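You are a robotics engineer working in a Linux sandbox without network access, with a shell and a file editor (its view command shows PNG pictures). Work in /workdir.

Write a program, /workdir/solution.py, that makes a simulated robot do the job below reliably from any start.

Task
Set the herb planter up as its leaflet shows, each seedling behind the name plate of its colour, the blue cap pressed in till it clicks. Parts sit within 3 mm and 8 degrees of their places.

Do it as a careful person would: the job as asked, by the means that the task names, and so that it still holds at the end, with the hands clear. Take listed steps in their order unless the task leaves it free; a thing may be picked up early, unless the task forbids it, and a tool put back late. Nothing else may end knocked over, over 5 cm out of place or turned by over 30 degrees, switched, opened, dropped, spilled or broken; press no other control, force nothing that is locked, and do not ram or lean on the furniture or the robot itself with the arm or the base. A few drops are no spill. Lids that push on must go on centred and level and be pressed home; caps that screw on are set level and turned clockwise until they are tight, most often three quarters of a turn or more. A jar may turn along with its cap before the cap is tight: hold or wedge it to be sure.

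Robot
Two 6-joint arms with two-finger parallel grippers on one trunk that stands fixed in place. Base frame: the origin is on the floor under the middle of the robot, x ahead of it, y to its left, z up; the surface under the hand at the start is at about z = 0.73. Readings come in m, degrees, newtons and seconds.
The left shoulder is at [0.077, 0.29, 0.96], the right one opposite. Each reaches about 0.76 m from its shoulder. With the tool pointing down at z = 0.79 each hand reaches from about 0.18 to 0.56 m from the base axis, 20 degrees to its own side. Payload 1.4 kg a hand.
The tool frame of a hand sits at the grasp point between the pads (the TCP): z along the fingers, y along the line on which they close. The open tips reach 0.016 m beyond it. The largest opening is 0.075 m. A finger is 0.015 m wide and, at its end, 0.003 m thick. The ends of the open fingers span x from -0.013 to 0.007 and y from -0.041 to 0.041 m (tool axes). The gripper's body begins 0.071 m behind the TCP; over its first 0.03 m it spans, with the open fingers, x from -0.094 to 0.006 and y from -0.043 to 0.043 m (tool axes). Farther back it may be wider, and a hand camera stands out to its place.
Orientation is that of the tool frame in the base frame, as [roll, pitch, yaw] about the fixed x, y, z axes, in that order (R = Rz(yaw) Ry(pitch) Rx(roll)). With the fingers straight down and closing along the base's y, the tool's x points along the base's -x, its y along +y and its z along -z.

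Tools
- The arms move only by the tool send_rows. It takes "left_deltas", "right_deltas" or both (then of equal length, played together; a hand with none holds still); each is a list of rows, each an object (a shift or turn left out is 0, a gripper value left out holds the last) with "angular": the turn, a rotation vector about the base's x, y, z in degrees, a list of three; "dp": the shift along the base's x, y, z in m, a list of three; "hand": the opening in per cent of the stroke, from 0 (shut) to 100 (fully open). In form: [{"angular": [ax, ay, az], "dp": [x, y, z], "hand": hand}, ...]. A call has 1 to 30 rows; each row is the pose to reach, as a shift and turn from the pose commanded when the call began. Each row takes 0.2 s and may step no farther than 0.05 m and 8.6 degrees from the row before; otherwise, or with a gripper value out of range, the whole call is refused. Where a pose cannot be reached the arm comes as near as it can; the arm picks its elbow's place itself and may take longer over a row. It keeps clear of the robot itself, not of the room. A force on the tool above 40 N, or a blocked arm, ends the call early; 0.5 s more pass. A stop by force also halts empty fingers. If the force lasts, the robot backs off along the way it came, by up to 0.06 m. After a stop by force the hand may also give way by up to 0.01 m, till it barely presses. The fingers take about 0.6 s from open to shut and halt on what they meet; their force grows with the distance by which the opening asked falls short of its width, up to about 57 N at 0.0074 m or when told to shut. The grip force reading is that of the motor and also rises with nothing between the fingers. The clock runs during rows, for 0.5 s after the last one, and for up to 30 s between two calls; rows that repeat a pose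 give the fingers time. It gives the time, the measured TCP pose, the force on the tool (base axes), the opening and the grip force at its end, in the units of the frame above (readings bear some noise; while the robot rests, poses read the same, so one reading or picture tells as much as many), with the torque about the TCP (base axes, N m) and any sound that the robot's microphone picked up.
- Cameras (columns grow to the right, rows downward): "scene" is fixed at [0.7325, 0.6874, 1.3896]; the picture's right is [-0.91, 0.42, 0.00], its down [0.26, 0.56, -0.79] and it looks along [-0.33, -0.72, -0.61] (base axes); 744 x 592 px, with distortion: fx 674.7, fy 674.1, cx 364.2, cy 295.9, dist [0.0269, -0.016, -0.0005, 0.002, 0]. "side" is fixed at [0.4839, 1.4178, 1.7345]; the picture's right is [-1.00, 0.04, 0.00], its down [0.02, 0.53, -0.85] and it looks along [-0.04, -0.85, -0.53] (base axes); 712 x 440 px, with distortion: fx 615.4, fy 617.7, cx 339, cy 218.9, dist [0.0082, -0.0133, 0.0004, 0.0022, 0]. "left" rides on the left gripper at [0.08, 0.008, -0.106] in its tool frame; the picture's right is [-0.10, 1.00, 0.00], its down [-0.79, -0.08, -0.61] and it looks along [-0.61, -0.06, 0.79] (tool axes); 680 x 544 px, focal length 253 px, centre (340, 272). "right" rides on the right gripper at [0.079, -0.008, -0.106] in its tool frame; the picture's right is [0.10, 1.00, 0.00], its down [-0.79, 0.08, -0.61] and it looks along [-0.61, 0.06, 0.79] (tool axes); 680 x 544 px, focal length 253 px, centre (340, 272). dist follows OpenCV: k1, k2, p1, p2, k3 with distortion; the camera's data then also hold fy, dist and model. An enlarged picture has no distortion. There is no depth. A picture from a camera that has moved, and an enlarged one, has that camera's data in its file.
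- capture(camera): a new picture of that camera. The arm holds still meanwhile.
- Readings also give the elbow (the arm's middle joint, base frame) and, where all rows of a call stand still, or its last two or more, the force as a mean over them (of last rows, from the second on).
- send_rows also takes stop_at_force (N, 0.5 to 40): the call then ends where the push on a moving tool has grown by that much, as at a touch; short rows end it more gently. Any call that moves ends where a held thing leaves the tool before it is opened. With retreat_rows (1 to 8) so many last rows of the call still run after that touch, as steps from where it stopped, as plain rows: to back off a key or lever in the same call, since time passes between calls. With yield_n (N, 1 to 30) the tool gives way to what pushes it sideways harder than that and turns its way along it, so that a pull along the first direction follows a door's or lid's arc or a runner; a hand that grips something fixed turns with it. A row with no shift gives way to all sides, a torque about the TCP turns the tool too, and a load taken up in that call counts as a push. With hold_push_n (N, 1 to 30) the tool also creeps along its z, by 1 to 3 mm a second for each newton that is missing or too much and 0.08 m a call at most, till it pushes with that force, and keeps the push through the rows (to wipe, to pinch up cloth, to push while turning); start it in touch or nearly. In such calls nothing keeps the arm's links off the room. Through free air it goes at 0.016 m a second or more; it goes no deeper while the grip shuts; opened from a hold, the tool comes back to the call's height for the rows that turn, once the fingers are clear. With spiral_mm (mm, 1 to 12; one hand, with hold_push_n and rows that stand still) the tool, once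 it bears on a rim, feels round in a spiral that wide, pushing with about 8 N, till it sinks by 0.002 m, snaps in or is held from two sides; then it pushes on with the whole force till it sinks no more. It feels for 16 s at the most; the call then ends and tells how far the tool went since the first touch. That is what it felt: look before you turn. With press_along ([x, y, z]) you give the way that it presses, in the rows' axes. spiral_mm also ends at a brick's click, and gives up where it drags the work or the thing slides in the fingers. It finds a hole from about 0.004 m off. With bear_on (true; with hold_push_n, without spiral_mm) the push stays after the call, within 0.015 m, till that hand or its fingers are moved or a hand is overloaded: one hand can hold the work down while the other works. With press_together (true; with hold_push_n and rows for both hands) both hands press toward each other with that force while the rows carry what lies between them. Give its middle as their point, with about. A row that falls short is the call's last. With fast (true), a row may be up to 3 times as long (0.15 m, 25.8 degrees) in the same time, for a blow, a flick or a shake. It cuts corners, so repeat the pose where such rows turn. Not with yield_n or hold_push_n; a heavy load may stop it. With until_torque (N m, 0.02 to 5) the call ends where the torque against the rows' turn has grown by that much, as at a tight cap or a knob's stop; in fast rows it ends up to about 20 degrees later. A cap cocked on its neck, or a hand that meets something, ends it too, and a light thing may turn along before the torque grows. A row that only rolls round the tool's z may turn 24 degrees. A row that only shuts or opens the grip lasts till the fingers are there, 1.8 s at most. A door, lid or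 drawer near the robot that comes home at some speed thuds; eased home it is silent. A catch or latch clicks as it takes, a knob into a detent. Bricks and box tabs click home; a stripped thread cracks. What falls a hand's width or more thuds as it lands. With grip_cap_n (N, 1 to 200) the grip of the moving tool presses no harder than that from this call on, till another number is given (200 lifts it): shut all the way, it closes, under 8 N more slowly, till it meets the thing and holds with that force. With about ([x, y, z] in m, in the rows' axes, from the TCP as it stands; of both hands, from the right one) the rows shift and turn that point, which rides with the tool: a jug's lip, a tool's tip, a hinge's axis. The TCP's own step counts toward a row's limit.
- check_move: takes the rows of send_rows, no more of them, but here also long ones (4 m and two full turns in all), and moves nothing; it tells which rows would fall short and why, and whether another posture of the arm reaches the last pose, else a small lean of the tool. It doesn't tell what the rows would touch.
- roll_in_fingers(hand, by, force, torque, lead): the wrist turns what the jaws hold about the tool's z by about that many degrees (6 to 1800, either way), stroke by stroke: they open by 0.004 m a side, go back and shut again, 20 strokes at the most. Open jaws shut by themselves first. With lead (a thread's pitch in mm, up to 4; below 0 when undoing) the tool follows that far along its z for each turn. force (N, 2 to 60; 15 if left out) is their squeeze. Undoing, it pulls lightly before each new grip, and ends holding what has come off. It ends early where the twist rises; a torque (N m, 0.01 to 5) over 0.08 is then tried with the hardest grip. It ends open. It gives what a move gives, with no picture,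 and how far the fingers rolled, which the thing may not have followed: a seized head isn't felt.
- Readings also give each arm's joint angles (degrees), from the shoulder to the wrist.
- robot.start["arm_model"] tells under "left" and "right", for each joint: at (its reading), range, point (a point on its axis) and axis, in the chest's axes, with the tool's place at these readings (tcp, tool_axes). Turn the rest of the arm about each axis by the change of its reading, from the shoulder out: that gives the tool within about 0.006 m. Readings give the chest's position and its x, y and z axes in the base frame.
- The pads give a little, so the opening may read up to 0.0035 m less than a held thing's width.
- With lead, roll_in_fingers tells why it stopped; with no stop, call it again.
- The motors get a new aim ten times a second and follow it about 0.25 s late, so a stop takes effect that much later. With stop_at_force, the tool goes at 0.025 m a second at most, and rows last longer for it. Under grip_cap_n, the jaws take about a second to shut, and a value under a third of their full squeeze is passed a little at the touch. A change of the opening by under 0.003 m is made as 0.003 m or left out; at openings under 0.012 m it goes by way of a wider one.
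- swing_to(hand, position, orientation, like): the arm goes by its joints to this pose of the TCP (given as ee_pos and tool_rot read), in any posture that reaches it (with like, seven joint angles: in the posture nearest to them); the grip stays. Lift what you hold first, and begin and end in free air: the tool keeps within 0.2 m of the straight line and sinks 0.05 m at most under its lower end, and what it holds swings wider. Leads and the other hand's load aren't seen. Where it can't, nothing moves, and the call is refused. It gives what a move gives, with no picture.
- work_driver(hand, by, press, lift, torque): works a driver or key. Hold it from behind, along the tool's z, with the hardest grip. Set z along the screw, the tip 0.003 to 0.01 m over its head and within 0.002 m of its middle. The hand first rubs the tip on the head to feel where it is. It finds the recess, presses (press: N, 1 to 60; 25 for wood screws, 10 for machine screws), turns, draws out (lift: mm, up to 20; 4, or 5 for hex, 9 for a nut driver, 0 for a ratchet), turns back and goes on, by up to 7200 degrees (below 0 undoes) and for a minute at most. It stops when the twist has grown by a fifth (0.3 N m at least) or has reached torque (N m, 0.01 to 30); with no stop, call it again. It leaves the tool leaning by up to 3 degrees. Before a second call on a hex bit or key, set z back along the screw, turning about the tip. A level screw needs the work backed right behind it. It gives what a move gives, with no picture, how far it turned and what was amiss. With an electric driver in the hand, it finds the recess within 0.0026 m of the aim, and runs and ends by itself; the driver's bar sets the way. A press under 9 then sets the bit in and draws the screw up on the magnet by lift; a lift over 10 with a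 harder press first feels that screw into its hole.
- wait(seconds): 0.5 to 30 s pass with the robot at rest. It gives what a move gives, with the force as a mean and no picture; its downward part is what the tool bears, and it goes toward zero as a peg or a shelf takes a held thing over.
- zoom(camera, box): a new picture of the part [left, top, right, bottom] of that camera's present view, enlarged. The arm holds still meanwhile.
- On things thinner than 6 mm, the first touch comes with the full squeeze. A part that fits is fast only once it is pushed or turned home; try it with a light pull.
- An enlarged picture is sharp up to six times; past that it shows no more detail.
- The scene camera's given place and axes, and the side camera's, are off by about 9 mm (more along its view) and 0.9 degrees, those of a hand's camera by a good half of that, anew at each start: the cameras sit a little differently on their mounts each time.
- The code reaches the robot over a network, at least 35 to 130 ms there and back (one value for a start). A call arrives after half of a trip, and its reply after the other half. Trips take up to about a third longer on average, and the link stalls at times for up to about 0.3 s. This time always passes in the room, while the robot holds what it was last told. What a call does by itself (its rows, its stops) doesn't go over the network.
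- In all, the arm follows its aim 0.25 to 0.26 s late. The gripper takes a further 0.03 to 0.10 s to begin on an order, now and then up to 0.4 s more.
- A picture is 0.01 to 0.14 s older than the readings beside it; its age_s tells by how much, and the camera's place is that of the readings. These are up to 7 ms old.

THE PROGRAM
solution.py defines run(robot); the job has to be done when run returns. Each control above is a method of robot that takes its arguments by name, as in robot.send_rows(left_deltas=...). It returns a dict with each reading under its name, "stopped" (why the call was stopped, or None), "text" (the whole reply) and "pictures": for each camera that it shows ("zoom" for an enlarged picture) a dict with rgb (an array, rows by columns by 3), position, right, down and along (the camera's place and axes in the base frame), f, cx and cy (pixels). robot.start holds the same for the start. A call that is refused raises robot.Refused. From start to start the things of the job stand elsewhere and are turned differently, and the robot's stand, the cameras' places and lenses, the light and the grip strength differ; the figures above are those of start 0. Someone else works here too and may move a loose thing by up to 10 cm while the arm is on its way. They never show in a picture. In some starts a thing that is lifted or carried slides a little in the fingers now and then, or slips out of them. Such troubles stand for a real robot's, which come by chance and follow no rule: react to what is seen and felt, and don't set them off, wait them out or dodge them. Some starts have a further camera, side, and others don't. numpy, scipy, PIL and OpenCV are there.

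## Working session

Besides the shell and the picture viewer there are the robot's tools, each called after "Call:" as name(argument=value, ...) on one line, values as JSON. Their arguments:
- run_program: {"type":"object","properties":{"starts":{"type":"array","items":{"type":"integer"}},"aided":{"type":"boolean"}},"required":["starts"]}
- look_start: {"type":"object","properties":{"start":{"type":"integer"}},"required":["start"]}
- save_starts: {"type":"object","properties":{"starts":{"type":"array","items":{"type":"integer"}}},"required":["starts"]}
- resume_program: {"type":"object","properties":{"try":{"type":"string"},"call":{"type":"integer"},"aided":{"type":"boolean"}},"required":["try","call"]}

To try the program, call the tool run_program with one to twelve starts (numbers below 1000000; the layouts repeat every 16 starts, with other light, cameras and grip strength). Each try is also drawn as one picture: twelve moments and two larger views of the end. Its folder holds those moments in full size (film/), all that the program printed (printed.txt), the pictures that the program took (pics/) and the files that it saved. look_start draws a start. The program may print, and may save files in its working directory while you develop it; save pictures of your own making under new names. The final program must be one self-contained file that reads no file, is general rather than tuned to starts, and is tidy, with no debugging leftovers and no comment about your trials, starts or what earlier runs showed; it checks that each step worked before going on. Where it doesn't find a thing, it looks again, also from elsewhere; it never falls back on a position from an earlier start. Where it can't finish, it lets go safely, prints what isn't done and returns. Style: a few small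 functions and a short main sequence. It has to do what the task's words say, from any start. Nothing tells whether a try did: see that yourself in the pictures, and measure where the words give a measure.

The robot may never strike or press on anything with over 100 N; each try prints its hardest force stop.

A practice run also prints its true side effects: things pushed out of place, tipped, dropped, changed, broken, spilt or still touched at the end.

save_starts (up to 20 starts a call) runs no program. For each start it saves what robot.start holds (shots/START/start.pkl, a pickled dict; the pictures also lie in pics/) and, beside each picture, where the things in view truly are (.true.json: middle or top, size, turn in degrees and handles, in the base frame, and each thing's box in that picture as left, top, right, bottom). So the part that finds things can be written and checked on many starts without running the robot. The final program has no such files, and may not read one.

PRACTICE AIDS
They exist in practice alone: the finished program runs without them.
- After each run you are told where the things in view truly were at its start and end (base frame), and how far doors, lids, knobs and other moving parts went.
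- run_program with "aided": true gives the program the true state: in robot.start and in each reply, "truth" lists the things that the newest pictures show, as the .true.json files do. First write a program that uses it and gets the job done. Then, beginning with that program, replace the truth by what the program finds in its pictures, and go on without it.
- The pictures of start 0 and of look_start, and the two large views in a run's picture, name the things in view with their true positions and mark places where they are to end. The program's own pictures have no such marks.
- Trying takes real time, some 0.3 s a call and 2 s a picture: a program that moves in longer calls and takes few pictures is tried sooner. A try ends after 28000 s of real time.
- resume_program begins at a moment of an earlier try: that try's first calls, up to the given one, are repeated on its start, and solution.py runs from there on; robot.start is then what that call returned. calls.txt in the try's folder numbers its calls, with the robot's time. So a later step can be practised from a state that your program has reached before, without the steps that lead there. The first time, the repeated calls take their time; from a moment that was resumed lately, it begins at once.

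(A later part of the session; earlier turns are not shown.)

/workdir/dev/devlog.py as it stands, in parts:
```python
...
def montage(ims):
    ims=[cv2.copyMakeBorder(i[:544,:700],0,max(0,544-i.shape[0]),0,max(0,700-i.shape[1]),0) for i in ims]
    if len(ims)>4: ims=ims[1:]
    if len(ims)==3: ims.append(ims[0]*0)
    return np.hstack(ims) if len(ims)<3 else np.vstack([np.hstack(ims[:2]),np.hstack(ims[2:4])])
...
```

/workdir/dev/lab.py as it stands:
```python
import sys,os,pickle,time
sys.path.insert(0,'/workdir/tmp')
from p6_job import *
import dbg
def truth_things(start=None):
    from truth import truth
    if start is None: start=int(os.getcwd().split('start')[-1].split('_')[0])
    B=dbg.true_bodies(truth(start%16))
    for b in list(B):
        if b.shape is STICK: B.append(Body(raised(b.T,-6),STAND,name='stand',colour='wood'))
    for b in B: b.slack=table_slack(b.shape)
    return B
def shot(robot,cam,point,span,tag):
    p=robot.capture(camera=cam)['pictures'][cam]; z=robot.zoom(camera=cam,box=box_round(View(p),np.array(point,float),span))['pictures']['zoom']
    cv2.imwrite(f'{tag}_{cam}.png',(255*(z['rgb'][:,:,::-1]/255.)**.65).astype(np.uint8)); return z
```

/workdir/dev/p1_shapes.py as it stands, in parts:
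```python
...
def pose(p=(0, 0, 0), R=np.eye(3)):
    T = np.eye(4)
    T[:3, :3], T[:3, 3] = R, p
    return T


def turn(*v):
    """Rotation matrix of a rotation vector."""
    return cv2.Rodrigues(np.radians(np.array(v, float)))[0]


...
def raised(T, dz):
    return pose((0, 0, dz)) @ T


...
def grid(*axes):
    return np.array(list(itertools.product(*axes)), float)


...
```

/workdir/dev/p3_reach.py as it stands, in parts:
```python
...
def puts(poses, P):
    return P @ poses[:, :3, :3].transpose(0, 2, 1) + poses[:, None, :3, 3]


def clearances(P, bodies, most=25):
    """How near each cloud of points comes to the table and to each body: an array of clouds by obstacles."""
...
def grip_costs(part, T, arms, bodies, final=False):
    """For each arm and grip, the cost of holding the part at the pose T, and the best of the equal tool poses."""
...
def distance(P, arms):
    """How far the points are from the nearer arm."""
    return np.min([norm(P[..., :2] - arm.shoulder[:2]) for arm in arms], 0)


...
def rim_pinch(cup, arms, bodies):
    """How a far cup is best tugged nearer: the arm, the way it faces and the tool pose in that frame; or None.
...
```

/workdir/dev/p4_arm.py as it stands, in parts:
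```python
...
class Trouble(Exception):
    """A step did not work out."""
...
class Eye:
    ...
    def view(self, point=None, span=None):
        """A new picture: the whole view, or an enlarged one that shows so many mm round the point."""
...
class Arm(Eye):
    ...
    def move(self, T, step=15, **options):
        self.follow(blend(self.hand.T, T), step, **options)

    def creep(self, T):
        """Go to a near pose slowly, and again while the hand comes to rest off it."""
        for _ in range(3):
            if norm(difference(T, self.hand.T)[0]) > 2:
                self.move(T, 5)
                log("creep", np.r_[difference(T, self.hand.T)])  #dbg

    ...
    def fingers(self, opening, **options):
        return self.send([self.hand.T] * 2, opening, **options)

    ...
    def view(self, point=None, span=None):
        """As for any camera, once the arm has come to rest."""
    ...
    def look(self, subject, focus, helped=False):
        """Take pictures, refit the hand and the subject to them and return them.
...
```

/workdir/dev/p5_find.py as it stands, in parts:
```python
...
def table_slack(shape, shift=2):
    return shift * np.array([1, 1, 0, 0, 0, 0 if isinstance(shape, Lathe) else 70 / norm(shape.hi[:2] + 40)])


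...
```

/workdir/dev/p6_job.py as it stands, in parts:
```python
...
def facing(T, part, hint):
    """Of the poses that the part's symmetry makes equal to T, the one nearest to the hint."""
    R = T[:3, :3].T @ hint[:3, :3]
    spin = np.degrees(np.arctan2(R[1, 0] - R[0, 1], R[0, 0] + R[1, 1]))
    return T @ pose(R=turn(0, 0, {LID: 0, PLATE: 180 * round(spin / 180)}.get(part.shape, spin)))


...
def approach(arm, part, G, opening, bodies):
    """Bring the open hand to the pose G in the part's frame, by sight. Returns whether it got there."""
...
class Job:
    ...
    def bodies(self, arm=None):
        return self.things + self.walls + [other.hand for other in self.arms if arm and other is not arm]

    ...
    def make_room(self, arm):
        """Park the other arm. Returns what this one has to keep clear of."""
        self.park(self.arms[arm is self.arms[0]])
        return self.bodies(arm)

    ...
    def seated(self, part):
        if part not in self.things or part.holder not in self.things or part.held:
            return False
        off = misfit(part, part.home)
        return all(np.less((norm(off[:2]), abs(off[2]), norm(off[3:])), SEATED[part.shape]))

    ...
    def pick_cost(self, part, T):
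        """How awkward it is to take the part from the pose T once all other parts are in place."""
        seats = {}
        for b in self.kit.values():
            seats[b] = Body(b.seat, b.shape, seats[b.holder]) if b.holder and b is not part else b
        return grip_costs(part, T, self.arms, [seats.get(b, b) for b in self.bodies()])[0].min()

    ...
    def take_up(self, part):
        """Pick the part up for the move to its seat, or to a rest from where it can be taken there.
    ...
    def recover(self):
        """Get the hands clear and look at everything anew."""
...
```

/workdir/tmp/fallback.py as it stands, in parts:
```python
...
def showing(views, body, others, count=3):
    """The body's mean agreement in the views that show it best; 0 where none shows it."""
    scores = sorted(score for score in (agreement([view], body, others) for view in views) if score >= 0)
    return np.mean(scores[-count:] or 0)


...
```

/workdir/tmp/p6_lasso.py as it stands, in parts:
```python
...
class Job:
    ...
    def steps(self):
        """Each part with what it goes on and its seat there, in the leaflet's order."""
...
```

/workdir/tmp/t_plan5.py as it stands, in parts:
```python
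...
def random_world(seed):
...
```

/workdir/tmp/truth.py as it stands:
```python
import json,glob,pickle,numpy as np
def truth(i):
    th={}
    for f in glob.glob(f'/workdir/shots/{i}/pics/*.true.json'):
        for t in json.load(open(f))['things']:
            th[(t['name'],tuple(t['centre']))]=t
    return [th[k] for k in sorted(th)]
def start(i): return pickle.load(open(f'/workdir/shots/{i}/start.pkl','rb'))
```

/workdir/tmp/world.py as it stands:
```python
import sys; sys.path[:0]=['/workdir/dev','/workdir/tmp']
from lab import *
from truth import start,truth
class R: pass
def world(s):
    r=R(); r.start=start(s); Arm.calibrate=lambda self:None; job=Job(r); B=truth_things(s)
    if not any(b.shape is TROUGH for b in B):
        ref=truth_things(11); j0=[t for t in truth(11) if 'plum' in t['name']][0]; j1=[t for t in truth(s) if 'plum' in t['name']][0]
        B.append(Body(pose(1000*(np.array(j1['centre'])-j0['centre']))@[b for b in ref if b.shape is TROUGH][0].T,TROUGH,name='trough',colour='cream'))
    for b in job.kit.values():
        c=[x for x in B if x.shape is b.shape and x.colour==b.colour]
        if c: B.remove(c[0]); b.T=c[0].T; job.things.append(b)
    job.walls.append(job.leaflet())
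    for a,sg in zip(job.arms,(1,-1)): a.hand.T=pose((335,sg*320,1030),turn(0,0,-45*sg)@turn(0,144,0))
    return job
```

View /workdir/tmp/a.png

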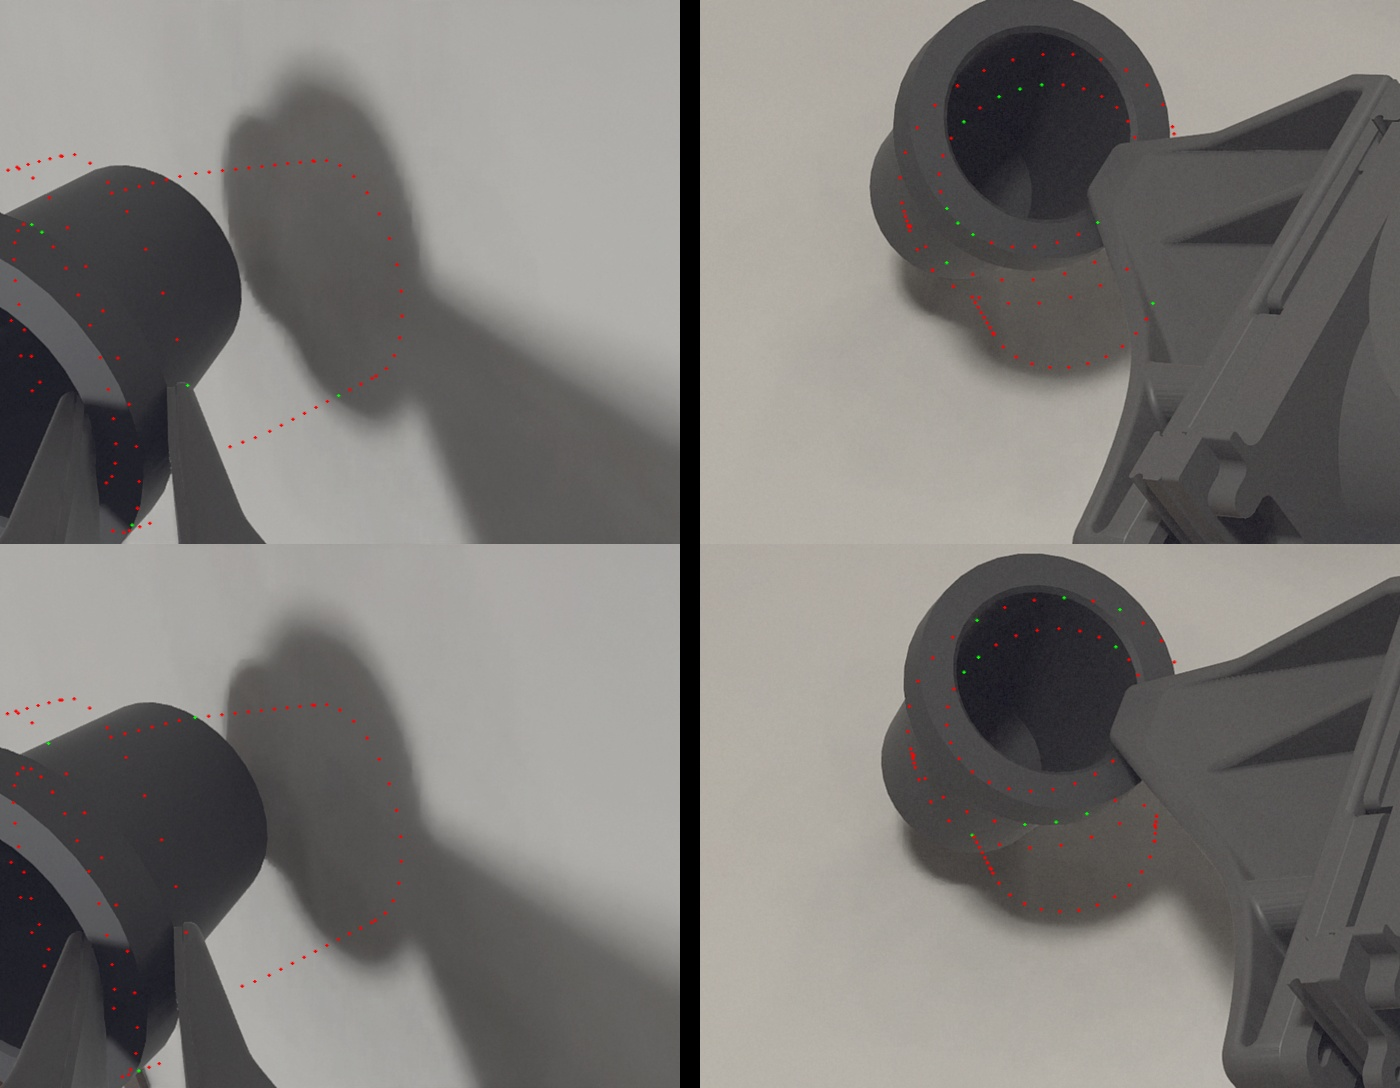

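```bash
cd /workdir/tmp; cat t_plan6.py
```

```text
from world import *
os.chdir('/workdir/tmp/'+sys.argv.pop(1))
src=open('/workdir/tmp/t_plan5.py').read(); exec(src[src.index('W=[world'):src.index('for s in map')])
LACK={1:(0,9),3:(5,5),4:(0,3),5:(0,17),7:(0,8),8:(17,12),9:(8,15),10:(5,3),12:(0,15),14:(5,0),15:(4,0)}
for s in map(int,sys.argv[1:]):
    job=world(s) if s<16 else random_world(s); out=[]; t0=time.time()
    for a,l in zip(job.arms,LACK.get(s%16,(0,0))): a.lack=l
    for step in job.steps:
        todo=[p for p in step if p in job.things]
        while todo:
            part=min(todo,key=job.turn_of); txt=''; todo.remove(part); d=distance(part.world[:3,3],job.arms)
            for _ in range(6):
                if part.shape is CUP and job.too_far(part):
                    f=rim_pinch(part,job.arms,job.bodies())
                    if f:
                        st=f[0].stance(f[1]@f[2]); txt+=f'TUG({d:.0f} {f[0].name[0]} p{st[3]:.0f} t{st[4]:.0f} r{st[5]:.0f} s{leeway(st)[0]:.0f})'; part.T=f[1]@pose(TUG); d=distance(part.world[:3,3],job.arms); continue
                    txt+='NOTUG'
                goal=facing(part.home,part,part.world); onward=0; on=None
                for pot in filter(job.too_far,job.steps[-1] if part.shape is LID else ()):
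                    f=job.noose(pot)
                    if f: on,(goal,pull,onward)=pot,f
                    else: txt+=f'NONOOSE({distance(pot.world[:3,3],job.arms):.0f})'
                rests=job.rests(part); m=next_move(part,goal,[T for T,_ in rests],job.arms,job.bodies(),onward)
                if not m: txt+=f'NONE({part.name} {part.world[:2,3].round()})'; part.T=facing(part.home,part,part.world); break
                a,g,G,stop,Ge=m; st=stance_of(np.array([part.world@G,stop@Ge]),a.shoulder)
                c=[pose_costs((T@X)[None],a,o,[b for b in job.bodies() if b is not part])[0] for T,X,o in ((part.world,G,g.opening),(raised(stop,7*(part.shape in DROP)),Ge,g.width+12))]
                txt+=a.name[0]+(f'[c{c[0]:.0f},{c[1]:.0f}]' if max(c)>7 else '')+(f'({d:.0f} d{g.depth} p{st[0,3]:.0f} s{leeway(st)[0][0]:.0f})' if d>700 and part.shape is not LID else ''); part.T=stop@Ge@inv(G)
                if stop is goal and on:
                    txt+=f'NOOSE({distance(on.world[:3,3],job.arms):.0f} pull{pull[:2].round()} x{G[0,3]:.0f} c{onward.min():.0f})'; on.T=pose(pull)@on.T
                    costs=pose_costs(np.array([T@G for T,_ in rests]),a,70,[b for b in job.bodies() if b is not part]); part.T=rests[costs.argmin()][0]
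                elif stop is goal: break
            out.append(txt)
        out.append('|')
    print(s,' '.join(out),f'{time.time()-t0:.0f}s',flush=True)
```

```bash
cd /workdir/tmp; cat > t_sweep.py <<'E'
from world import *
os.chdir('/workdir/tmp/'+sys.argv.pop(1))
src=open('/workdir/tmp/t_plan5.py').read(); exec(src[src.index('W=[world'):src.index('for s in map')])
LACK={1:(0,9),3:(5,5),4:(0,3),5:(0,17),7:(0,8),8:(17,12),9:(8,15),10:(5,3),12:(0,15),14:(5,0),15:(4,0)}
for s in map(int,sys.argv[1:]):
    job=world(s) if s<16 else random_world(s); t0=time.time()
    for a,l in zip(job.arms,LACK.get(s%16,(0,0))): a.lack=l
    for p in job.steps[0]:
        if p in job.things: p.T=facing(p.home,p,p.world)
    lid=job.kit['lid']
    for cup in job.steps[4]:
        if cup not in job.things: continue
        d=distance(cup.world[:3,3],job.arms)
        if d<715: continue
        here=cup.world[:3,3]; print(s,cup.name,here.round(),round(d),'cost',job.pick_cost(cup,cup.world).round(1),[c.world[:2,3].round() for c in job.steps[4] if c is not cup])
        others=[b for b in job.bodies() if b not in (lid,cup)]; out=[]
        for heading in range(90,271,10):
            for length in (40,60,90):
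                pull=turn(0,0,heading)@np.array([length,0,0]); dd=distance(here+pull,job.arms)
                if dd>712: continue
                room=clearances((here+pull+grid([0],[0],(10,40)))[None],others,90)[0,1:].min()
                if room<40: continue
                for x in (-110,110):
                    T=pose(here,turn(0,0,heading))@pose((-60,x,3),turn(0,0,90))
                    way=np.array([pose(k*pull*(1+12/length)) for k in np.linspace(0,1,7)])
                    cl=clearances(np.hstack([puts((w@T)[None],LID.skin) for w in way]),others)[0,1:]
                    if cl.min()<8: out.append((2000,heading,length,x,round(dd),others[cl.argmin()].name or 'wall',round(cl.min()))); continue
                    c=sum(grip_costs(lid,w@T,job.arms,job.bodies())[0] for w in way[::3])
                    out.append((round(c.min()),heading,length,x,round(dd),int(np.unravel_index(c.argmin(),c.shape)[0]),round(cl.min())))
        out.sort(key=lambda e:e[0]); print('   ',out[:14],f'{time.time()-t0:.0f}s',flush=True)
E
python3 t_sweep.py a 13 3 & python3 t_sweep.py b 15 6 ; wait
```

```text
13 cup 3 [747.  19. 730.] 742 cost 16.6 [array([599., 225.]), array([695., 111.])]
    [(2000, 120, 40, -110, 711, 'wall', -10), (2000, 120, 40, 110, 711, 'wall', -10), (2000, 130, 40, -110, 707, 'wall', -10), (2000, 130, 40, 110, 707, 'wall', -10), (2000, 140, 40, -110, 704, 'wall', -10), (2000, 140, 40, 110, 704, 'wall', -10), (2000, 150, 40, -110, 703, 'wall', -10), (2000, 150, 40, 110, 703, 'wall', -10), (2000, 160, 40, -110, 702, 'wall', -9), (2000, 160, 40, 110, 702, 'wall', -10), (2000, 160, 60, -110, 682, 'wall', -9), (2000, 160, 60, 110, 682, 'wall', -10), (2000, 160, 90, -110, 652, 'wall', -9), (2000, 160, 90, 110, 652, 'wall', -10)] 0s
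15 cup 3 [773.  79. 730.] 746 cost 6000.1 [array([541., 181.]), array([606., 213.])]
    [(25, 200, 60, -110, 700, 0, 25), (26, 200, 90, -110, 677, 0, 21), (2000, 100, 90, -110, 710, 'wall', -10), (2000, 100, 90, 110, 710, 'wall', -8), (2000, 110, 60, -110, 712, 'wall', -9), (2000, 110, 60, 110, 712, 'wall', -9), (2000, 110, 90, -110, 696, 'wall', -9), (2000, 110, 90, 110, 696, 'wall', -9), (2000, 120, 60, -110, 704, 'wall', -10), (2000, 120, 60, 110, 704, 'wall', -9), (2000, 120, 90, -110, 683, 'wall', -10), (2000, 120, 90, 110, 683, 'wall', -9), (2000, 130, 60, -110, 697, 'wall', -9), (2000, 130, 60, 110, 697, 'wall', -9)] 5s
6 cup 3 [737.  28. 730.] 730 cost 5.6 [array([ 610., -162.]), array([648., 101.])]
    [(13, 200, 40, -110, 700, 0, 19), (19, 190, 40, -110, 696, 0, 23), (19, 190, 60, -110, 679, 0, 15), (2000, 90, 60, -110, 709, 'wall', -10), (2000, 90, 60, 110, 709, 'trough', -1), (2000, 90, 90, -110, 701, 'wall', -10), (2000, 90, 90, 110, 701, 'trough', -2), (2000, 100, 40, -110, 709, 'wall', -10), (2000, 100, 40, 110, 709, 'trough', -1), (2000, 100, 60, -110, 700, 'wall', -10), (2000, 100, 60, 110, 700, 'trough', -1), (2000, 100, 90, -110, 686, 'wall', -10), (2000, 100, 90, 110, 686, 'trough', -2), (2000, 110, 40, -110, 704, 'wall', -10)] 3s
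```

```bash
cd /workdir/runs; for d in $(ls -d 0[2-4]*_start*); do n=${d##*start}; l=$((n%16)); if [ $l = 13 -o $l = 15 -o $l = 3 -o $l = 6 ] && [ -f $d/log.txt ]; then grep -A7 -E "\] cup . (left|right) .*\[ *-?[0-9.]+ +5[6-9][0-9]\.[0-9]* .*\] \[" $d/log.txt | grep -E "\] cup|pick|held|TROUBLE" | cut -c1-140 | sed "s/^/$d L$l /"; fi; done | tail -60
```

```text
028_start147 L3 [52 539s] pick 2 0.95 [ 0.2  1.  -2.  -0.1 -0.   0. ] [ 0.7 -0.9  2.  -0.8  2.2  0.8]
028_start147 L3 [52 544s] held 48.30 0.84 [-0.2  0.6 -0.1 -0.3 -0.   0.3]
030_start143 L15 [45 461s] cup 2 left final width 51.40 depth 1 [-16.7 599.6 -67.8 114.    2.    0.1] [-38.1 390.  -32.5 114.3  -6.6  -3.7]
030_start143 L15 [46 465s] pick 2 0.95 [-0.4  2.7 49.9  0.1  0.5  1.4] [-0.3 -0.7 -0.1  0.2 -2.3 -0.2]
030_start143 L15 [47 469s] pick 2 0.89 [ 0.5 -1.2  3.2  0.1 -0.3 -0.4] [-0.3 -0.9  0.5 -0.  -2.3 -0.1]
030_start143 L15 [48 471s] pick 2 0.88 [-0.   0.3 -0.3 -0.2 -0.   0.2] [-0.3 -0.8  0.3  0.  -2.3 -0.2]
030_start143 L15 [48 474s] TROUBLE the fingers missed the cup 2
030_start147 L3 [95 952s] cup 3 left final width 51.40 depth 9 [-15.7 576.4 -62.9 121.5  -5.   -2. ] [-33.6 589.6 -27.9 122.9 -20.4 -11.1]
030_start147 L3 [96 958s] pick 2 0.94 [-3.8 -1.6 44.9  0.7  1.1 -0.8] [ 1.  -2.   1.8 -0.9  2.6  0.8]
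030_start147 L3 [97 962s] pick 2 0.92 [ 1.9  0.3  2.1  0.2 -0.6  0. ] [ 1.  -2.2  1.5 -1.2  2.5  0.9]
030_start147 L3 [98 965s] pick 2 0.93 [ 0.8  0.1  0.6 -0.2 -0.1 -0.1] [ 1.1 -2.2  1.6 -1.2  2.6  0.9]
030_start147 L3 [98 969s] held 48.10 0.82 [ 0.2  0.1  0.1  0.  -0.1 -0.1]
033_start143 L15 [57 605s] cup 2 left final width 51.40 depth 0 [-16.7 598.9 -65.9 113.9   1.9   0. ] [-44.4 405.2 -31.1 117.8 -28.7 -14.9]
033_start143 L15 [58 610s] pick 2 0.98 [ 0.8  3.2 55.6  0.1  0.4 -0.8] [ 0.1 -1.   0.2  0.  -0.4  0.7]
033_start143 L15 [59 613s] pick 2 0.91 [ 1.9 -0.8 -1.  -0.  -0.1 -0. ] [ 0.1 -0.5  0.4  0.1 -0.5  0.8]
033_start143 L15 [59 617s] held 48.10 0.59 [-0.  -0.5  0.  -0.1 -0.   0.6]
033_start147 L3 [54 582s] cup 3 left final width 51.40 depth 6 [-14.4 577.9 -53.3 123.2  -0.9   0.4] [-33.7 451.  -18.5 124.3 -17.4  -9.9]
033_start147 L3 [55 587s] pick 2 0.96 [-2.7  2.3 51.8  0.7  1.1 -0.3] [ 0.7 -0.3  2.6 -0.6  1.9  0.7]
033_start147 L3 [56 591s] pick 2 0.93 [ 0.2  0.4 -1.9 -0.3 -0.4  0.2] [ 0.6 -0.6  1.9 -0.8  1.8  0.6]
033_start147 L3 [56 595s] held 50.30 0.90 [-0.1  0.6 -0.  -0.2  0.1  0.1]
033_start157 L13 [83 1038s] cup 1 left final width 51.40 depth 9 [-18.2 561.3 -25.9 129.7  -3.    2. ] [-27.  487.2   9.1 132.6 -17.7 -13.1]
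033_start157 L13 [84 1043s] pick 2 0.90 [ 1.5 -4.8 51.7 -1.  -0.3  0.1] [ 1.1  5.1 -7.7  4.2 -0.1 -6. ]
033_start157 L13 [85 1046s] pick 2 0.91 [ 1.3  0.3 -0.3 -0.   0.4 -0.1] [ 1.1  6.2 -7.8  4.2  0.  -5.9]
033_start157 L13 [85 1049s] held 48.00 0.84 [-0.1  0.7 -0.  -0.3 -0.1  0.2]
033_start157 L13 [89 1088s] cup 3 left final width 51.40 depth 0 [-19.4 593.9 -62.  111.7  18.7  14.2] [-46.3 412.7 -27.  117.  -38.  -14.7]
033_start157 L13 [90 1095s] pick 2 0.97 [-4.5 -1.8 50.   0.5  1.  -2. ] [ 1.5  5.9 -8.4  5.1  2.4 -4.9]
033_start157 L13 [91 1104s] pick 2 0.91 [ 1.4 -0.4  0.4 -0.2 -0.6 -0.3] [ 1.5  4.8 -8.7  4.6  2.6 -5.1]
033_start157 L13 [91 1112s] held 48.30 0.77 [ 0.3  1.4  0.2 -0.6 -0.2 -0.1]
033_start157 L13 [92 1127s] TROUBLE the lid is not where it was
036_start157 L13 [59 576s] cup 1 left final width 51.40 depth 9 [-18.2 563.9 -25.1 129.7  -2.7   1.8] [-31.6 449.9   9.8 129.7  -3.8   0.9]
036_start157 L13 [60 580s] pick 2 0.94 [ 2.6 -4.9 52.2 -0.9  0.5 -0.2] [ 1.2  6.  -8.   4.2  0.2 -5.9]
036_start157 L13 [61 584s] pick 2 0.92 [ 2.2 -1.3  2.6 -0.4 -0.3 -0. ] [ 1.3  7.1 -7.6  4.3  0.2 -6. ]
036_start157 L13 [62 587s] pick 2 0.95 [ 0.4  0.3 -1.2 -0.3 -0.   0.1] [ 1.3  7.3 -7.7  4.3  0.2 -6. ]
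036_start157 L13 [62 590s] held 48.00 0.93 [-0.2  0.  -0.1 -0.  -0.1 -0. ]
036_start157 L13 [66 626s] cup 3 left final width 51.40 depth 3 [-22.9 588.9 -62.1 109.7   2.2   6.3] [-33.3 404.6 -27.6 116.9  38.5  26.2]
036_start157 L13 [67 630s] pick 2 0.96 [-2.9 -5.2 48.3 -0.4  1.  -2.3] [ 1.7  6.7 -8.6  4.6  2.9 -5. ]
036_start157 L13 [68 633s] pick 2 0.93 [ 0.3  0.9  0.8 -0.3 -0.3 -0.3] [ 1.8  6.  -9.3  4.2  2.9 -5.1]
036_start157 L13 [68 636s] held 48.30 0.97 [-0.3  0.6 -0.1 -0.1  0.  -0.4]
043_start179 L3 [60 562s] cup 2 left final width 51.40 depth 6 [-14.5 580.9 -53.9 123.2  -0.7  -0.2] [-26.8 385.6 -18.6 123.3   1.6   1.2]
043_start179 L3 [61 567s] pick 2 0.91 [ 2.5 -0.4 54.4  0.2  0.7 -1. ] [ 1.  -1.3  3.1 -0.5  2.8  1.3]
043_start179 L3 [62 570s] pick 2 0.94 [-0.9  0.7 -2.2 -0.   0.   0.1] [ 1.  -1.6  2.2 -0.8  2.7  1.1]
043_start179 L3 [63 574s] pick 2 0.91 [ 0.2 -0.1 -0.  -0.  -0.   0. ] [ 0.9 -1.3  2.2 -0.7  2.6  1.1]
043_start179 L3 [63 579s] held 49.90 0.61 [-0.1  0.6  0.   0.4 -0.1 -0.7]
044_start182 L6 [52 524s] cup 2 left final width 51.40 depth 6 [-20.4 591.3 -64.3 116.6   4.2  -0.1] [-40.2 403.  -29.5 117.9 -16.3 -10.2]
044_start182 L6 [53 529s] pick 2 0.99 [-1.6  4.8 50.6  0.7  0.2 -1.6] [-0.1  0.7  1.3 -0.3  0.4  2.5]
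044_start182 L6 [54 533s] pick 2 0.92 [-0.3  0.5  1.8 -0.5 -0.7 -0. ] [-0.  -0.5  0.4 -0.8  0.5  2.3]
044_start182 L6 [54 536s] held 48.10 0.72 [ 0.1  0.6  0.1 -0.1 -0.1  0.1]
044_start191 L15 [56 578s] cup 3 left final width 51.40 depth 0 [-16.6 599.4 -67.4 114.    2.1   0.1] [-30.8 418.  -32.4 123.2  43.   23.3]
044_start191 L15 [57 583s] pick 2 1.01 [ 0.6  2.4 52.8  0.5  0.5 -0. ] [ 0.   1.4  0.   0.  -1.   0.3]
044_start191 L15 [58 586s] pick 2 0.95 [-0.7 -0.1  2.2 -0.4 -0.2 -0.3] [ 0.1  1.  -0.1 -0.1 -1.   0.2]
044_start191 L15 [58 589s] TROUBLE the fingers missed the cup 3
045_start205 L13 [64 808s] cup 2 left final width 51.40 depth 9 [-19.6 560.5 -52.1 119.   -5.6   2.2] [-43.1 415.2 -17.2 123.  -25.  -11.8]
045_start205 L13 [65 816s] pick 2 0.95 [ 0.9  4.5 39.7 -0.2  0.6 -2.8] [ 1.3 11.2 -8.1  4.3  2.2 -4.9]
045_start205 L13 [66 821s] pick 2 0.88 [ 0.4  1.4  0.7 -0.  -0.2  0.2] [ 1.3 11.3 -8.1  4.3  2.3 -4.9]
045_start205 L13 [66 825s] held 49.00 0.78 [-0.   1.4  0.1 -0.1 -0.2 -0.2]
045_start207 L15 [57 662s] cup 3 left final width 51.40 depth 9 [-15.7 572.  -57.2 123.1   2.3   1.5] [-31.7 461.9 -22.4 141.2  45.7  42. ]
045_start207 L15 [58 668s] pick 2 0.95 [ 1.1  0.9 47.8  0.4 -1.2 -0.1] [ 0.2 -4.6  0.  -0.2 -1.4 -0.4]
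045_start207 L15 [59 673s] pick 2 0.92 [-2.1  1.2 -4.1  0.4  0.1  0. ] [ 0.1 -5.6 -1.5 -0.6 -1.6 -0.2]
045_start207 L15 [60 677s] pick 2 0.92 [ 0.   0.1  1.7 -0.3  0.5 -0.2] [ 0.2 -5.  -0.6 -0.3 -1.4 -0.4]
045_start207 L15 [60 681s] held 49.80 0.57 [-0.   0.5 -0.   0.2  0.  -0.3]
```

```bash
cd /workdir; cat > dev/labjob.py <<'E'
from p6_job import *
TRIALS=eval(open('/workdir/dev/trials.txt').read())
def main(job):
    cup=[c for c in job.steps[4] if not job.seated(c)][0]; rows=[]
    arm,heading,G0=rim_pinch(cup,job.arms,job.bodies()); roll=90*np.sign(G0[2,1])*np.sign((turn(0,110,0)@turn(0,0,90))[2,1]); bodies=job.make_room(arm); R=heading[:3,:3]
    def pic(): return cv2.resize(arm.view(put(arm.hand.T,np.array([0,0,28.])),95).rgb[:,:,::-1],(280,224),interpolation=cv2.INTER_AREA)
    first=True
    for phi,b,du,force,lift in TRIALS:
        try:
            s,c=np.sin(np.radians(phi)),np.cos(np.radians(phi))
            P=np.array([-25.5,0,36.3])+b*np.array([c,0,-s])+((7.7*c+7.2*s)/2+du)*np.array([s,0,c])
            G=pose(P,turn(0,90+phi,0)@turn(0,0,roll))@pose((-1.5,0,-14))
            def tool(back,lift=0): return raised(cup.world@pose((-back,0,0))@G,lift)
            cup.T=pose(cup.world[:3,3],R)
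            if first: approach(arm,cup,pose((-24,0,0))@G,RIM_OPENING,bodies); first=False
            else:
                arm.creep(tool(24)); arm.look(cup,cup.world[:3,3])
            arm.creep(tool(0)); row=[pic()]; o=lambda T:(inv(cup.world)@arm.hand.T@inv(G))[:3,3]
            e0=o(0); before=cup.world.copy()
            arm.fingers(0,grip_cap_n=force); g=[arm.gap]; row.append(pic()); e1=o(0)
            try:
                if g[0]>3:
                    arm.move(tool(0,lift),5); g.append(arm.gap); row.append(pic()); e2=o(0)
                    arm.move(tool(40,lift+5),8); g.append(arm.gap); row.append(pic()); e3=o(0)
                    arm.move(tool(0,lift-3),8); arm.creep(tool(0,lift*.6)); g.append(arm.gap); log("heights",e2,e3)
            except Trouble as t: log("slip",t)
            arm.fingers(RIM_OPENING); arm.move(tool(20,14),6); row.append(pic()); rows.append(np.hstack(row+[row[0]*0]*(5-len(row))))
            cv2.imwrite('m.png',np.vstack(rows))
            cup.slack=table_slack(CUP,5); arm.doubt=.5
            v=arm.look(cup,cup.world[:3,3],helped=True)
            log("RESULT",(phi,b,du,force,lift),arm.name,"err",e0,e1,"gaps",np.array(g),"seen",showing(v,cup,job.things),"moved",(inv(before)@cup.world)[:2,3])
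            if showing(v,cup,job.things)<.7: raise Trouble("lost")
        except Trouble as t:
            log("TROUBLE",t); job.recover(); first=True
            if cup not in job.things: break
E
echo "[(14,8,0,8,10),(24,8,0,8,15),(14,5,0,8,10),(14,8,0,20,10),(14,8,2,8,10),(14,8,-2,8,10)]" > dev/trials.txt; echo /workdir/runs/045_start207/cp440.pkl > dev/resume.txt
```

```text
(no output)
```

Call:
resume_program(try="045_start207", call=440)

```text
start 207: the program ran to its end; ended at 505 s after 67 calls; force stops 0; side effects: none; picture: runs/049_start207/film.png
truly, at the start (base frame, m): planter lid middle [0.593, -0.086, 0.738], turned -144.0 degrees; growing cup middle [0.541, 0.181, 0.752], turned 42.0 degrees; basil seedling middle [0.32, -0.204, 0.772], turned -107.0 degrees; basil name plate middle [0.355, 0.014, 0.754], turned -126.0 degrees; growing cup middle [0.773, 0.079, 0.752], turned -21.0 degrees; chives seedling middle [0.388, -0.218, 0.772], turned 148.0 degrees; chives name plate middle [0.442, 0.136, 0.754], turned -126.0 degrees; growing cup middle [0.606, 0.213, 0.752], turned 44.0 degrees; thyme seedling middle [0.301, -0.119, 0.772], turned -156.0 degrees; thyme name plate middle [0.398, 0.075, 0.754], turned -126.0 degrees; dipstick middle [0.288, -0.032, 0.77], turned -137.0 degrees; filler cap middle [0.225, -0.115, 0.74], turned -26.0 degrees; dipstick block middle [0.288, -0.032, 0.744], turned -137.0 degrees; label rack middle [0.398, 0.075, 0.738], turned -126.0 degrees; planter trough middle [0.464, -0.025, 0.761], turned -135.0 degrees; wooden tray middle [0.17, -0.339, 0.747], turned -135.0 degrees
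truly, at the end (base frame, m): planter lid middle [0.474, -0.036, 0.793], turned -135.0 degrees; growing cup middle [0.494, -0.017, 0.787], turned 13.0 degrees; basil seedling middle [0.32, -0.204, 0.772], turned -107.0 degrees; basil name plate middle [0.501, 0.068, 0.756], turned -136.0 degrees; growing cup middle [0.76, 0.101, 0.751], turned 50.0 degrees; chives seedling middle [0.388, -0.218, 0.772], turned 148.0 degrees; chives name plate middle [0.455, 0.022, 0.756], turned -135.0 degrees; growing cup middle [0.539, 0.029, 0.787], turned 41.0 degrees; thyme seedling middle [0.301, -0.119, 0.772], turned -156.0 degrees; thyme name plate middle [0.411, -0.023, 0.756], turned -135.0 degrees; dipstick middle [0.393, -0.118, 0.783], turned -149.0 degrees; filler cap middle [0.413, -0.097, 0.804], turned -87.0 degrees; dipstick block middle [0.291, -0.029, 0.744], turned -137.0 degrees; label rack middle [0.399, 0.075, 0.738], turned -125.0 degrees; wooden tray middle [0.17, -0.339, 0.747], turned -135.0 degrees; planter trough middle [0.464, -0.026, 0.761], turned -135.0 degrees
```

```bash
cd /workdir; grep -v "moving\|creep" runs/049_start207/log.txt | cut -c1-220 | head -30
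```

```text
[0 325s] help True
[1 329s] pick 5 0.99 [-3.3 -0.2 52.1  0.4  0.2  1.5] [-0.8 -0.9  1.4 -0.3 -3.4 -0.1]
[2 333s] pick 2 0.96 [ 0.6  0.3  0.3 -0.1 -0.1  0.1] [-0.8 -0.9  0.5 -0.4 -3.3 -0.2]
[2 351s]   ! stopped in row 8 (left hand): the held thing left the tool; the commanded pose is now the measured one stopped in row 8 (left hand): the held thing left the tool; the commanded pose is now the measured one [
[2 351s] slip the arm did not get where it was sent
[2 360s] refind cup 3 0.16 0.27 [-17.6   6.   -0.   -0.    0.    0. ]
[3 360s] RESULT (14, 8, 0, 8, 10) left err [ 0.4 -0.8 -0.3] [1.1 0.1 0.5] gaps [9.1 9.1 9.1] seen 0.30 moved [-17.9   6. ]
[3 360s] TROUBLE lost
[3 373s] refind cup 3 0.32 0.37 [-13.4   8.9  -0.   -0.    0.    0. ]
[3 373s] lost cup 3 0.34
[3 373s] refind cup 3 0.34 0.69 [-2.6  3.  -8.4 -2.1  2.6  0.7]
[3 373s] seat cup 3 0.68
[3 375s] find cup 3 4 0.70 0.21@224,94 0.20@204,76 0.23@255,126 0.23@225,135 0.22@288,157 0.19@324,184 0.18@409,303 0.20@401,249
[4 388s] refind cup 3 0.38 0.74 [ 1.2  4.  -7.9 -0.3 -1.4  0.9]
[4 388s] seat cup 3 0.64
[4 390s] find cup 3 4 0.70 0.26@199,118 0.26@203,77 0.33@167,31 0.27@175,92 0.27@235,138 0.23@218,95 0.20@256,129 0.28@156,59
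[5 403s] refind cup 3 0.37 0.66 [ 3.1 -0.8 -5.9  6.7  0.2  0.1]
[5 403s] seat cup 3 0.66
[5 404s] find cup 3 4 0.70 0.58@757,111 0.20@351,333 0.26@278,149 0.26@233,89 0.21@257,127 0.21@381,423 0.29@281,187 0.23@340,293
```

View /workdir/runs/049_start207/m.png

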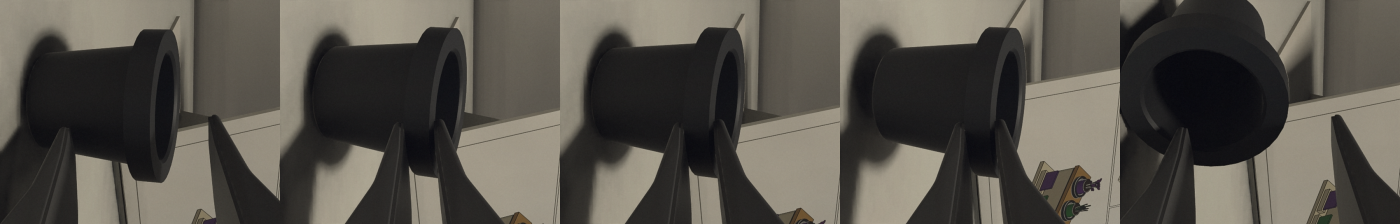

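```bash
cd /workdir; ls runs/045_start197/pics | sed -n 1,5p; ls runs/045_start197/pics | wc -l
```

```text
000_left.json
000_left.png
000_right.json
000_right.png
000_scene.json
1060
```

View /workdir/runs/045_start197/o046.jpg

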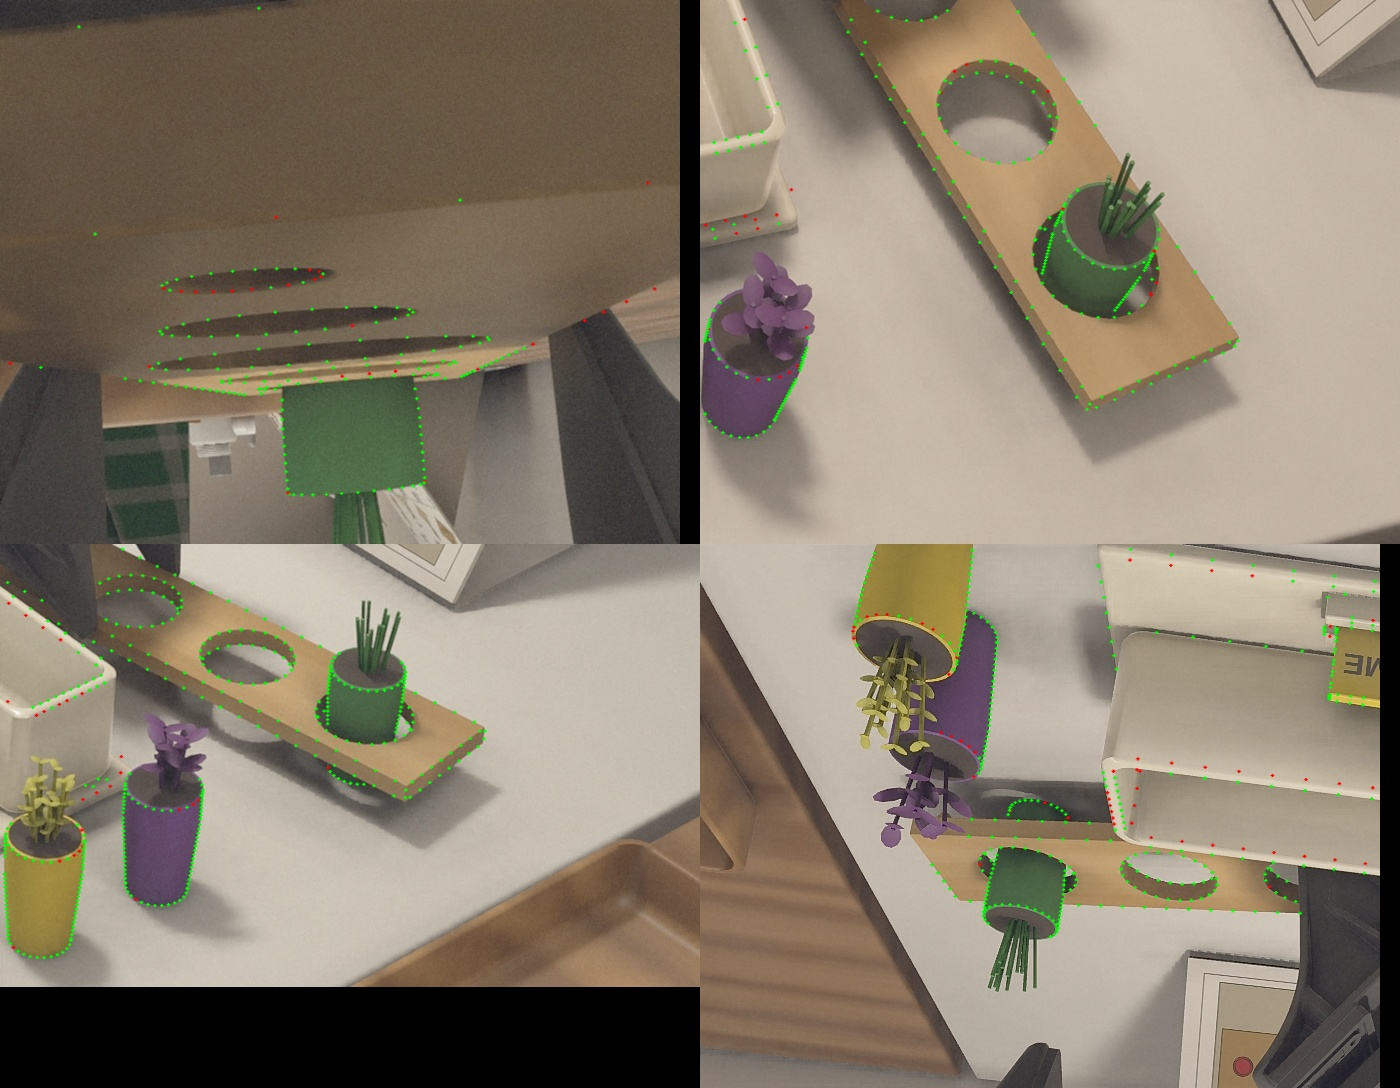

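```bash
cd /workdir; grep -n "call.* lid" runs/045_start207/log.txt; cp dev/labjob.py tmp/lab_pinch.py; cat > dev/labjob.py <<'E'
from p6_job import *
def main(job):
    lid=job.kit['lid']; job.take_up(lid); arm=job.plan[0]
    arm.move(raised(arm.hand.T,160)); ims=[]
    for a in (0,1):
        c=lid.world[:3,3]; ax=lid.world[:3,0]; to=job.eyes[0].camera.world[:3,3]-c
        sgn=-np.sign(np.cross(ax,lid.world[:3,2])@to) if not a else sgn
        try: arm.move(pose(c,turn(*(ax*sgn*45)))@pose(-c)@arm.hand.T)
        except Trouble as t: log(t)
        ims+=[e.view(lid.world[:3,3],330).rgb[:,:,::-1] for e in job.eyes[:2]]
    cv2.imwrite('m.png',montage(ims))
E
ls runs/045_start207/cp*
```

```text
88:[23 301s] --- call 199 lid
runs/045_start207/cp141.pkl
runs/045_start207/cp17.pkl
runs/045_start207/cp199.pkl
runs/045_start207/cp254.pkl
runs/045_start207/cp295.pkl
runs/045_start207/cp343.pkl
runs/045_start207/cp392.pkl
runs/045_start207/cp440.pkl
runs/045_start207/cp469.pkl
runs/045_start207/cp511.pkl
runs/045_start207/cp557.pkl
runs/045_start207/cp599.pkl
runs/045_start207/cp73.pkl
```

```bash
cd /workdir; echo /workdir/runs/045_start207/cp199.pkl > dev/resume.txt
```

```text
(no output)
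```

Call:
resume_program(try="045_start207", call=199)

```text
start 207: the program ran to its end; ended at 239 s after 25 calls; force stops 0; side effects: hb lid is still touched; picture: runs/050_start207/film.png
truly, at the start (base frame, m): planter lid middle [0.593, -0.086, 0.738], turned -144.0 degrees; growing cup middle [0.541, 0.181, 0.752], turned 42.0 degrees; basil seedling middle [0.32, -0.204, 0.772], turned -107.0 degrees; basil name plate middle [0.355, 0.014, 0.754], turned -126.0 degrees; growing cup middle [0.773, 0.079, 0.752], turned -21.0 degrees; chives seedling middle [0.388, -0.218, 0.772], turned 148.0 degrees; chives name plate middle [0.442, 0.136, 0.754], turned -126.0 degrees; growing cup middle [0.606, 0.213, 0.752], turned 44.0 degrees; thyme seedling middle [0.301, -0.119, 0.772], turned -156.0 degrees; thyme name plate middle [0.398, 0.075, 0.754], turned -126.0 degrees; dipstick middle [0.288, -0.032, 0.77], turned -137.0 degrees; filler cap middle [0.225, -0.115, 0.74], turned -26.0 degrees; dipstick block middle [0.288, -0.032, 0.744], turned -137.0 degrees; label rack middle [0.398, 0.075, 0.738], turned -126.0 degrees; planter trough middle [0.464, -0.025, 0.761], turned -135.0 degrees; wooden tray middle [0.17, -0.339, 0.747], turned -135.0 degrees
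truly, at the end (base frame, m): planter lid middle [0.521, -0.103, 0.932], turned -144.0 degrees; growing cup middle [0.541, 0.181, 0.752], turned 42.0 degrees; basil seedling middle [0.32, -0.204, 0.772], turned -107.0 degrees; basil name plate middle [0.501, 0.068, 0.756], turned -136.0 degrees; growing cup middle [0.773, 0.079, 0.752], turned -21.0 degrees; chives seedling middle [0.388, -0.218, 0.772], turned 148.0 degrees; chives name plate middle [0.455, 0.022, 0.756], turned -135.0 degrees; growing cup middle [0.606, 0.213, 0.752], turned 44.0 degrees; thyme seedling middle [0.301, -0.119, 0.772], turned -156.0 degrees; thyme name plate middle [0.411, -0.023, 0.756], turned -135.0 degrees; dipstick middle [0.288, -0.032, 0.77], turned -137.0 degrees; filler cap middle [0.225, -0.115, 0.74], turned -26.0 degrees; planter trough middle [0.464, -0.026, 0.761], turned -135.0 degrees; planter leaflet middle [0.741, -0.226, 0.863], turned -126.0 degrees; dipstick block middle [0.288, -0.032, 0.744], turned -137.0 degrees; label rack middle [0.399, 0.075, 0.738], turned -125.0 degrees
```

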